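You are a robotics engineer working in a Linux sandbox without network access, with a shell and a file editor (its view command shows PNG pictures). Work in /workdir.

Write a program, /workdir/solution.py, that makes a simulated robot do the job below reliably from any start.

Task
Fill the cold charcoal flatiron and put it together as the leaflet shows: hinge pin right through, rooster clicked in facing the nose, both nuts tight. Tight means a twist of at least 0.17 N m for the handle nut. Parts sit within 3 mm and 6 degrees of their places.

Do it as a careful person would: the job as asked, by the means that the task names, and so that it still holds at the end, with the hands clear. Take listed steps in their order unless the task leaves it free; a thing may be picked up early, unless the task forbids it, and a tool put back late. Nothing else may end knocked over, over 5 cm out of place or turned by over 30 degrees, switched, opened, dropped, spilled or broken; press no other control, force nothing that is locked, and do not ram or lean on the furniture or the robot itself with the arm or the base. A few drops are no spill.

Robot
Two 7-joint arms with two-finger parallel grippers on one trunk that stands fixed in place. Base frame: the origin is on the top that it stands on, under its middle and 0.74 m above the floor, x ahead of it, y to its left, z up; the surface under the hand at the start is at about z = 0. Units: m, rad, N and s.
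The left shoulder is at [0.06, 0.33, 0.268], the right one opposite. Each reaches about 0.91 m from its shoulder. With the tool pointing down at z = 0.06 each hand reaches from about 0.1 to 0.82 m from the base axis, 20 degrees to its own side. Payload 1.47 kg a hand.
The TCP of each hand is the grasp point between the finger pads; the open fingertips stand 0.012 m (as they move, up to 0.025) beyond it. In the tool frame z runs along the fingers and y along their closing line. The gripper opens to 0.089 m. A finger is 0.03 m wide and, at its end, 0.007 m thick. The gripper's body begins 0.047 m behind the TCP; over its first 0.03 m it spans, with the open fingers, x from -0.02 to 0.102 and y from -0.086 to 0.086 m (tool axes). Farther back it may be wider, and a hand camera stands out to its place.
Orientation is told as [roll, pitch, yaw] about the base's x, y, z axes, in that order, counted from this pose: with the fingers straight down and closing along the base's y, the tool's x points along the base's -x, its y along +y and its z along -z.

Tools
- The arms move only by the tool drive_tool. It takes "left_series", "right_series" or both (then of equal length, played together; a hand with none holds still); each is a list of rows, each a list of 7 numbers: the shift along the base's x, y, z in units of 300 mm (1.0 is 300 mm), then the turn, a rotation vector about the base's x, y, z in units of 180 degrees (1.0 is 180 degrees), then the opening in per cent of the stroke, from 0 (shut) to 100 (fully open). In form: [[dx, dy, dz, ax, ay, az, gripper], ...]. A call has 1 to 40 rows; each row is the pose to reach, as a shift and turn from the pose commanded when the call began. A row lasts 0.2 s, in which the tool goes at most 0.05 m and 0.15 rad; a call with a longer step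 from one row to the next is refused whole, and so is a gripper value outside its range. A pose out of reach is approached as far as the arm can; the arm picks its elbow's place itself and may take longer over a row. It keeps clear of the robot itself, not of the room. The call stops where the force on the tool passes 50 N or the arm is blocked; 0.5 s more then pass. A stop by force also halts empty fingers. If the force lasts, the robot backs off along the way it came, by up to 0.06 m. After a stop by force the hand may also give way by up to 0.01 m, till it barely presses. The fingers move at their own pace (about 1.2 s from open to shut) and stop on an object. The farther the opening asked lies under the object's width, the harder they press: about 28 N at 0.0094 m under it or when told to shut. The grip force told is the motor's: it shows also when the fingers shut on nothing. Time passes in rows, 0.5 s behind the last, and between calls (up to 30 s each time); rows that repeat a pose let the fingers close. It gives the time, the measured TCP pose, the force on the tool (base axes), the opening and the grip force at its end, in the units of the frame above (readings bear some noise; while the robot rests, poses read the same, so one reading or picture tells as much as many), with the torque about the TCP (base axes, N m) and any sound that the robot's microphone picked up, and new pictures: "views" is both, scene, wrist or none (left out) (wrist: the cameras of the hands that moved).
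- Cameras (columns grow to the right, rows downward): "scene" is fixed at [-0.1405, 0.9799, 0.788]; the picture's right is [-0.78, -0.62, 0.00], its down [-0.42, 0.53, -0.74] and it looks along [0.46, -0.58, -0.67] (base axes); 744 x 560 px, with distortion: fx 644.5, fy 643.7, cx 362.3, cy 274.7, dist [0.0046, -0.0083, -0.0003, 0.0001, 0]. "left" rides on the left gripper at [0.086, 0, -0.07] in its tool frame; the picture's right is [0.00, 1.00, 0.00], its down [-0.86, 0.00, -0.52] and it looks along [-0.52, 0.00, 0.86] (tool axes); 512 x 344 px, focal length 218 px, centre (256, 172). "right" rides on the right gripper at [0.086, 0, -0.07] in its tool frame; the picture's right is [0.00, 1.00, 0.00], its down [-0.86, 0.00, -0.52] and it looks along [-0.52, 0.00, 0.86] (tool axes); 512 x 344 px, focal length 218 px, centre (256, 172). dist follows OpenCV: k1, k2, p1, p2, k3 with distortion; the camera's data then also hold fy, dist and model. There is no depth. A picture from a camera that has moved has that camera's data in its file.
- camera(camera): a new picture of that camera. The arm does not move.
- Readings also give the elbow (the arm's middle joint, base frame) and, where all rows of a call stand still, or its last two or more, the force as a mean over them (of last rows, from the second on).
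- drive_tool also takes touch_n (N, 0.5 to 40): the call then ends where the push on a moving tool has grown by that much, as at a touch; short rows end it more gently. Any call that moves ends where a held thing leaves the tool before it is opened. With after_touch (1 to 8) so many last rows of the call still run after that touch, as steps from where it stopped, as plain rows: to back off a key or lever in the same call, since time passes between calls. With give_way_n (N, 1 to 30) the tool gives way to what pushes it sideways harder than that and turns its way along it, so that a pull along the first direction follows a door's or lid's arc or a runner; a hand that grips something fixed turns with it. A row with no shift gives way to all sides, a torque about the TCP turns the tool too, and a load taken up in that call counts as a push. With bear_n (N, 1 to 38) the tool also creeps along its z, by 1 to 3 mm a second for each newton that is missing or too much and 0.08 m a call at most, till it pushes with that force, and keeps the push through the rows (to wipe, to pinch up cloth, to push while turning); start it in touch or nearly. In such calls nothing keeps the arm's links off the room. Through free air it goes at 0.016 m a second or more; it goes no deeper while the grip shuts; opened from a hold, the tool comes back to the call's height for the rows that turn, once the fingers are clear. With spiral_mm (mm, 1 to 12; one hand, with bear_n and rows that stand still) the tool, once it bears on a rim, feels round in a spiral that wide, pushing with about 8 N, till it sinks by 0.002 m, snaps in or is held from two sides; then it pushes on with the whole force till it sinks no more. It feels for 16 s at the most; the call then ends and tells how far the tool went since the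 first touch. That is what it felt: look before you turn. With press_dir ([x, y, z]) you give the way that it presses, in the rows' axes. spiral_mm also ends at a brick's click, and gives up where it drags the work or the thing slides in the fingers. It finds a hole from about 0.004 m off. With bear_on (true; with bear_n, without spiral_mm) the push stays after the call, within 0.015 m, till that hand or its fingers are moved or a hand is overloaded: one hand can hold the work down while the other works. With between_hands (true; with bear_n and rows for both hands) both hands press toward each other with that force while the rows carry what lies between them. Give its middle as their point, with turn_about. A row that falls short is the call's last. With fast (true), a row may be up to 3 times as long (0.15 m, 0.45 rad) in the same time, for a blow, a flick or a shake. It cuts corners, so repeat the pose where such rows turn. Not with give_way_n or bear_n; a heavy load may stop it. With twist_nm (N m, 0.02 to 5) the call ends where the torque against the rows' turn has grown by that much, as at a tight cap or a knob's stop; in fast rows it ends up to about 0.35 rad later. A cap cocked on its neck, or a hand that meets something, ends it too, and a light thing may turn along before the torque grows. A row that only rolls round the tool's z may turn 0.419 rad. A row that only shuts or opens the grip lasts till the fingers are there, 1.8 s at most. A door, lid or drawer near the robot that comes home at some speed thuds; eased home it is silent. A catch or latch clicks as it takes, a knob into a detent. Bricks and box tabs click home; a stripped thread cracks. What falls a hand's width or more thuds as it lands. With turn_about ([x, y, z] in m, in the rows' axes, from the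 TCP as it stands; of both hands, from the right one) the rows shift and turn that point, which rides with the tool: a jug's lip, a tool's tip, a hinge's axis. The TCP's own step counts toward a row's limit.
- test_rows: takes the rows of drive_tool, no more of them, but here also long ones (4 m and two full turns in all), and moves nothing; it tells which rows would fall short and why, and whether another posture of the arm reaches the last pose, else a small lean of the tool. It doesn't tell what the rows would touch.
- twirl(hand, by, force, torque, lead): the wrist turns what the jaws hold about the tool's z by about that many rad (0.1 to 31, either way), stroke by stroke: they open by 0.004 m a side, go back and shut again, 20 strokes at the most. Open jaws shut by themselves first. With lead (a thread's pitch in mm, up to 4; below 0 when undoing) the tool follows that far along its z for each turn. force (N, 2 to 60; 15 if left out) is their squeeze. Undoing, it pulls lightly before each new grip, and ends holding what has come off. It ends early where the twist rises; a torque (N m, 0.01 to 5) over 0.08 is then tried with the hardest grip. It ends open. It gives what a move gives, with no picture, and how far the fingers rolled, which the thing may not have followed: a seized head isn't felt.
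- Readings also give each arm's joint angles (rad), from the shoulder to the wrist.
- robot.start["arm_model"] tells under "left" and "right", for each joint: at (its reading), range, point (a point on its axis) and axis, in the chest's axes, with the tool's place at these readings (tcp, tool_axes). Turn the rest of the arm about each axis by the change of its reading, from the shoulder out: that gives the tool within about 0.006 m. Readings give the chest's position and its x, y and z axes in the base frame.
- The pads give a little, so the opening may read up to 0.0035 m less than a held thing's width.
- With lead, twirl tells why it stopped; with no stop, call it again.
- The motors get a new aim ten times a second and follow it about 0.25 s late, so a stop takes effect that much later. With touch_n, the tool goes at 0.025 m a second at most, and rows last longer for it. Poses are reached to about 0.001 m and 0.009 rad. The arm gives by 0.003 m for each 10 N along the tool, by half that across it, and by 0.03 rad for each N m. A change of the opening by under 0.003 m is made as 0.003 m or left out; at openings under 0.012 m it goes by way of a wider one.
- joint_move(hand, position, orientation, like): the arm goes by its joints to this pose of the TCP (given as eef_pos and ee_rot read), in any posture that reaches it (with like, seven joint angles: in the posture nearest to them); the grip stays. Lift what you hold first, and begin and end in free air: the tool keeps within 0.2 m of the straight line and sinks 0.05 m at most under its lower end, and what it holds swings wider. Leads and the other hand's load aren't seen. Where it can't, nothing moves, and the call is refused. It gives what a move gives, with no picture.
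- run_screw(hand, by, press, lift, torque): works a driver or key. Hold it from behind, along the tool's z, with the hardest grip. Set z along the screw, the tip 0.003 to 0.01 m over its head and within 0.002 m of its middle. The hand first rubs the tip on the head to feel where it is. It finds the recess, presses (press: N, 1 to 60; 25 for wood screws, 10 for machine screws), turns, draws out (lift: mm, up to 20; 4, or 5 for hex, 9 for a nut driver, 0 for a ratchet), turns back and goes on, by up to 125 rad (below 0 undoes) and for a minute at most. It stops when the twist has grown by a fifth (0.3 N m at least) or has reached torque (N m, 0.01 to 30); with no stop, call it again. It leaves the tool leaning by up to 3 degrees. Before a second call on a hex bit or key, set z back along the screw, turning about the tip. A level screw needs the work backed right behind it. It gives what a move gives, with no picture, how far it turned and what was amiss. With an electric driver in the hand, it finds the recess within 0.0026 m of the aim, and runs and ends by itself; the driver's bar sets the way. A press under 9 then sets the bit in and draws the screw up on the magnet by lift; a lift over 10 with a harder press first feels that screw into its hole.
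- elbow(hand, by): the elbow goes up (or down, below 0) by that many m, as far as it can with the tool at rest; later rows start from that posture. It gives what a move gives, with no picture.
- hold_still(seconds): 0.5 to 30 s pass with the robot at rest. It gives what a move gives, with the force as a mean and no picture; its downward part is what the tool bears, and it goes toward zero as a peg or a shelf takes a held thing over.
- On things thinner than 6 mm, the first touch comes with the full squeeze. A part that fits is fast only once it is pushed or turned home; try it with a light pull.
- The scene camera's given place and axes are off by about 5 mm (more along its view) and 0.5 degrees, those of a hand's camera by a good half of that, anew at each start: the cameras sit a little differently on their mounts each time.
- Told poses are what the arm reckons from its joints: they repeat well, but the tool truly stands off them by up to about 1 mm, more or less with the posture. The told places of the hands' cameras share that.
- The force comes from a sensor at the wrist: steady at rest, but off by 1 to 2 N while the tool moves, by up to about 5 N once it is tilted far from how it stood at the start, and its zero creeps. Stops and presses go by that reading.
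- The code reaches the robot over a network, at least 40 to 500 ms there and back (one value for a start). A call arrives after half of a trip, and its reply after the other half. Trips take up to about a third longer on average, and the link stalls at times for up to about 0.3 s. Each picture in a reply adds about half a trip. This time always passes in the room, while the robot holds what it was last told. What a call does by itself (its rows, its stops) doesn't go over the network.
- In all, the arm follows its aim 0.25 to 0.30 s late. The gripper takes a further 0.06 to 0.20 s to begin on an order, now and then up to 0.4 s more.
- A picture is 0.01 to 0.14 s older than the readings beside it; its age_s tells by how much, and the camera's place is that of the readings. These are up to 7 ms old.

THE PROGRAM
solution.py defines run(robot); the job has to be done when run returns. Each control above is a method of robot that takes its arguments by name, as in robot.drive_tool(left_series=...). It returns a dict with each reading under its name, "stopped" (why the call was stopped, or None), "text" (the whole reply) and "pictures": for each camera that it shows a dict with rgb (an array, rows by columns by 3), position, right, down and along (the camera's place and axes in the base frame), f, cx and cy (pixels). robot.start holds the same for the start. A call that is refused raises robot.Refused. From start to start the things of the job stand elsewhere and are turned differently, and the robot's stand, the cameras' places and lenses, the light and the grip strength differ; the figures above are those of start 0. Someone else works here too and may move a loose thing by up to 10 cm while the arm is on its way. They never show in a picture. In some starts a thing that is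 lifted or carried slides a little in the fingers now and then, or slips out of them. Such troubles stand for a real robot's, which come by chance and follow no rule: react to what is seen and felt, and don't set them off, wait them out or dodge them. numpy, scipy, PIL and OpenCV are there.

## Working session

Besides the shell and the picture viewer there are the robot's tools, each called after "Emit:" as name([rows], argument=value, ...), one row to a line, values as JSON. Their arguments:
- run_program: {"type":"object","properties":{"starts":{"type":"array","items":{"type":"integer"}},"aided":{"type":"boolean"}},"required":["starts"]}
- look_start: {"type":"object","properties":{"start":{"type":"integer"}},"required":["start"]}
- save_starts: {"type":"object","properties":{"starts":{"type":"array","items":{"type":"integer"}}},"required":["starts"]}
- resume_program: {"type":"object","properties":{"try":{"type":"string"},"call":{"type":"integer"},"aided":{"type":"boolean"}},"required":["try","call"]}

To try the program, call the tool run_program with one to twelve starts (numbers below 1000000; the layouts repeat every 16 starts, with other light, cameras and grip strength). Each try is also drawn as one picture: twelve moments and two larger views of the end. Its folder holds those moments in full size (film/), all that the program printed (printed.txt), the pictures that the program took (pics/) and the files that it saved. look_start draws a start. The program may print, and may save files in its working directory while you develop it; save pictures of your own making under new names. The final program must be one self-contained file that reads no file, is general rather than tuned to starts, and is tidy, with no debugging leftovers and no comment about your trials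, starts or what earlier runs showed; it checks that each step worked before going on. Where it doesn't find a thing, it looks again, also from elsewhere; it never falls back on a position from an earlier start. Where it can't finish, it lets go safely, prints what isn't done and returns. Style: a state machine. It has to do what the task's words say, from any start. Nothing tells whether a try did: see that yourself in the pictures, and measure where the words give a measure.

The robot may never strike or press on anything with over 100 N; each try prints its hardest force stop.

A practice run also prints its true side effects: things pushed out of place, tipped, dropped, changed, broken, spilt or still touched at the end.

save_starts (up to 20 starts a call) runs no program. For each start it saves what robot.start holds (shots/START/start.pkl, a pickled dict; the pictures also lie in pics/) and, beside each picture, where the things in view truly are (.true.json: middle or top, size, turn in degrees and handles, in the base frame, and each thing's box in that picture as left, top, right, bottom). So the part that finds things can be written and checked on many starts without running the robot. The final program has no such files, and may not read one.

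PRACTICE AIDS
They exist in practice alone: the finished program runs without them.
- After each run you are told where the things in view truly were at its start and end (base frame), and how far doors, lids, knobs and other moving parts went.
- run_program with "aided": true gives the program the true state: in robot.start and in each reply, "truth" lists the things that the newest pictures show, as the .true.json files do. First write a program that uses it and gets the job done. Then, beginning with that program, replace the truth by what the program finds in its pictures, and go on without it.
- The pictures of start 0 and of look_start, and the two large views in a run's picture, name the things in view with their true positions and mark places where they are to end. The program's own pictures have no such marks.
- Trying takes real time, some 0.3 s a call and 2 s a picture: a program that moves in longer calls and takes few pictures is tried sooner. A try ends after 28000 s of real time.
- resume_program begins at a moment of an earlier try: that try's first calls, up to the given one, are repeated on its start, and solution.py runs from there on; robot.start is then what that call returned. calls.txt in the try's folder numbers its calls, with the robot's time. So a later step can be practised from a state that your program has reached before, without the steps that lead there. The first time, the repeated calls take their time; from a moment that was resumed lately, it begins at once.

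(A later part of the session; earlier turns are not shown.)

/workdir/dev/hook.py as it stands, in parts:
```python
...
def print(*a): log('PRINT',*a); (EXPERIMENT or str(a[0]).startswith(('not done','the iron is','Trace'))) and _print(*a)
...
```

View /tmp/b.png

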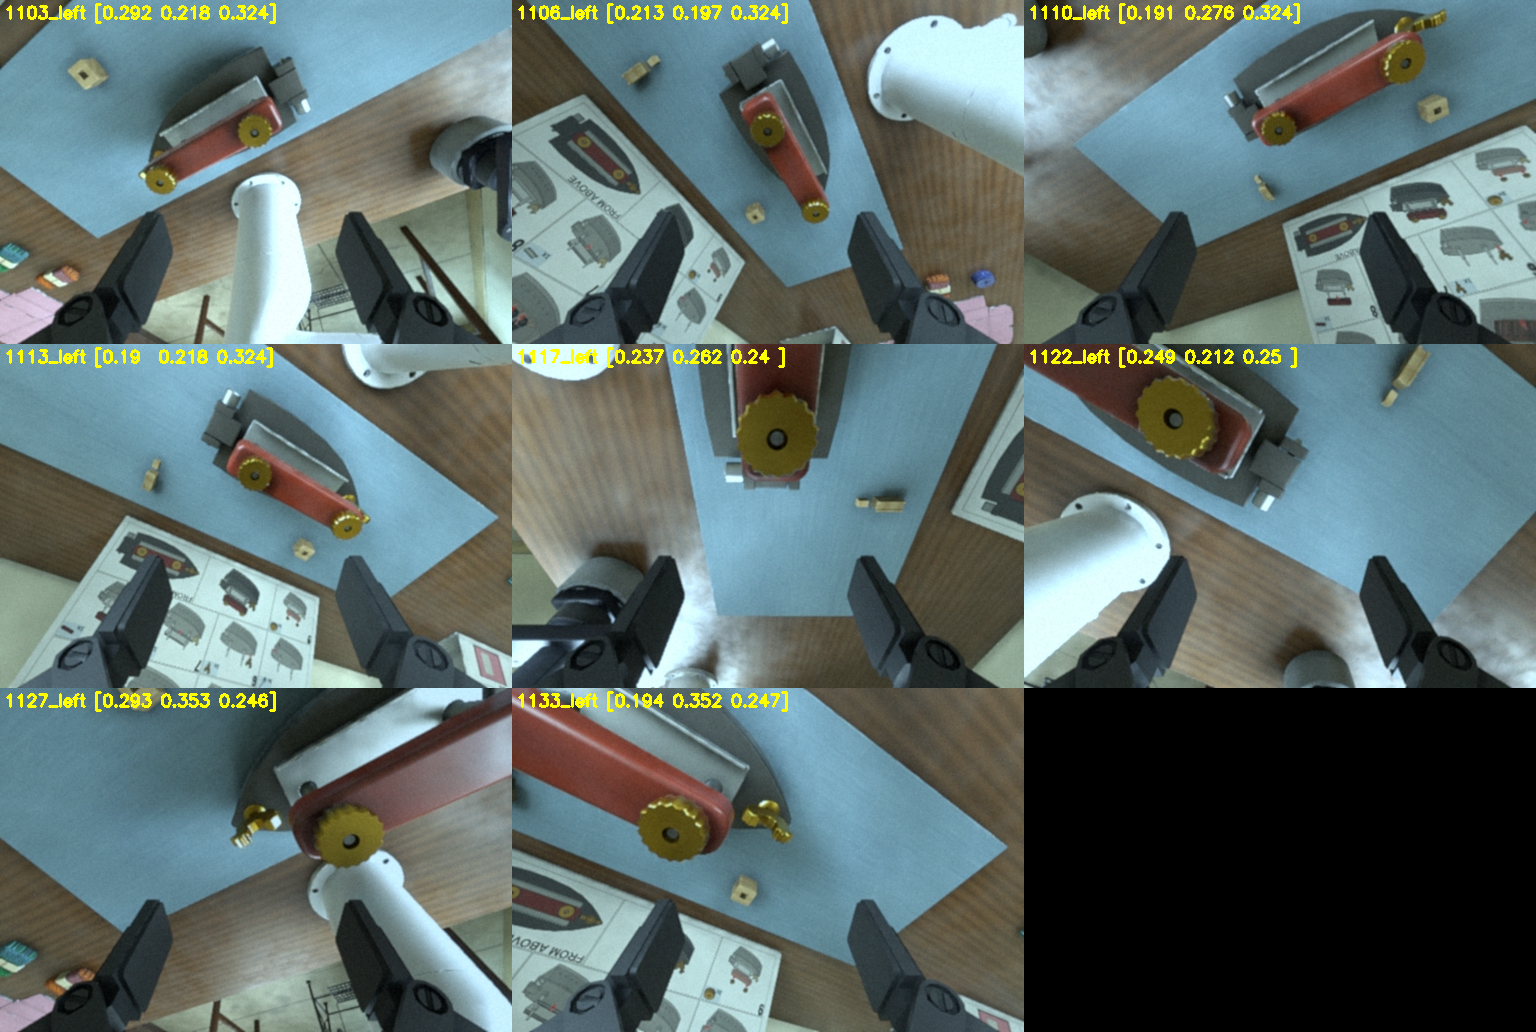

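```bash
cd /workdir && cmp solution.py runs/068_start158/solution.py && python -c "import solution; print('ok', callable(solution.run))"
```

```text
ok True
```

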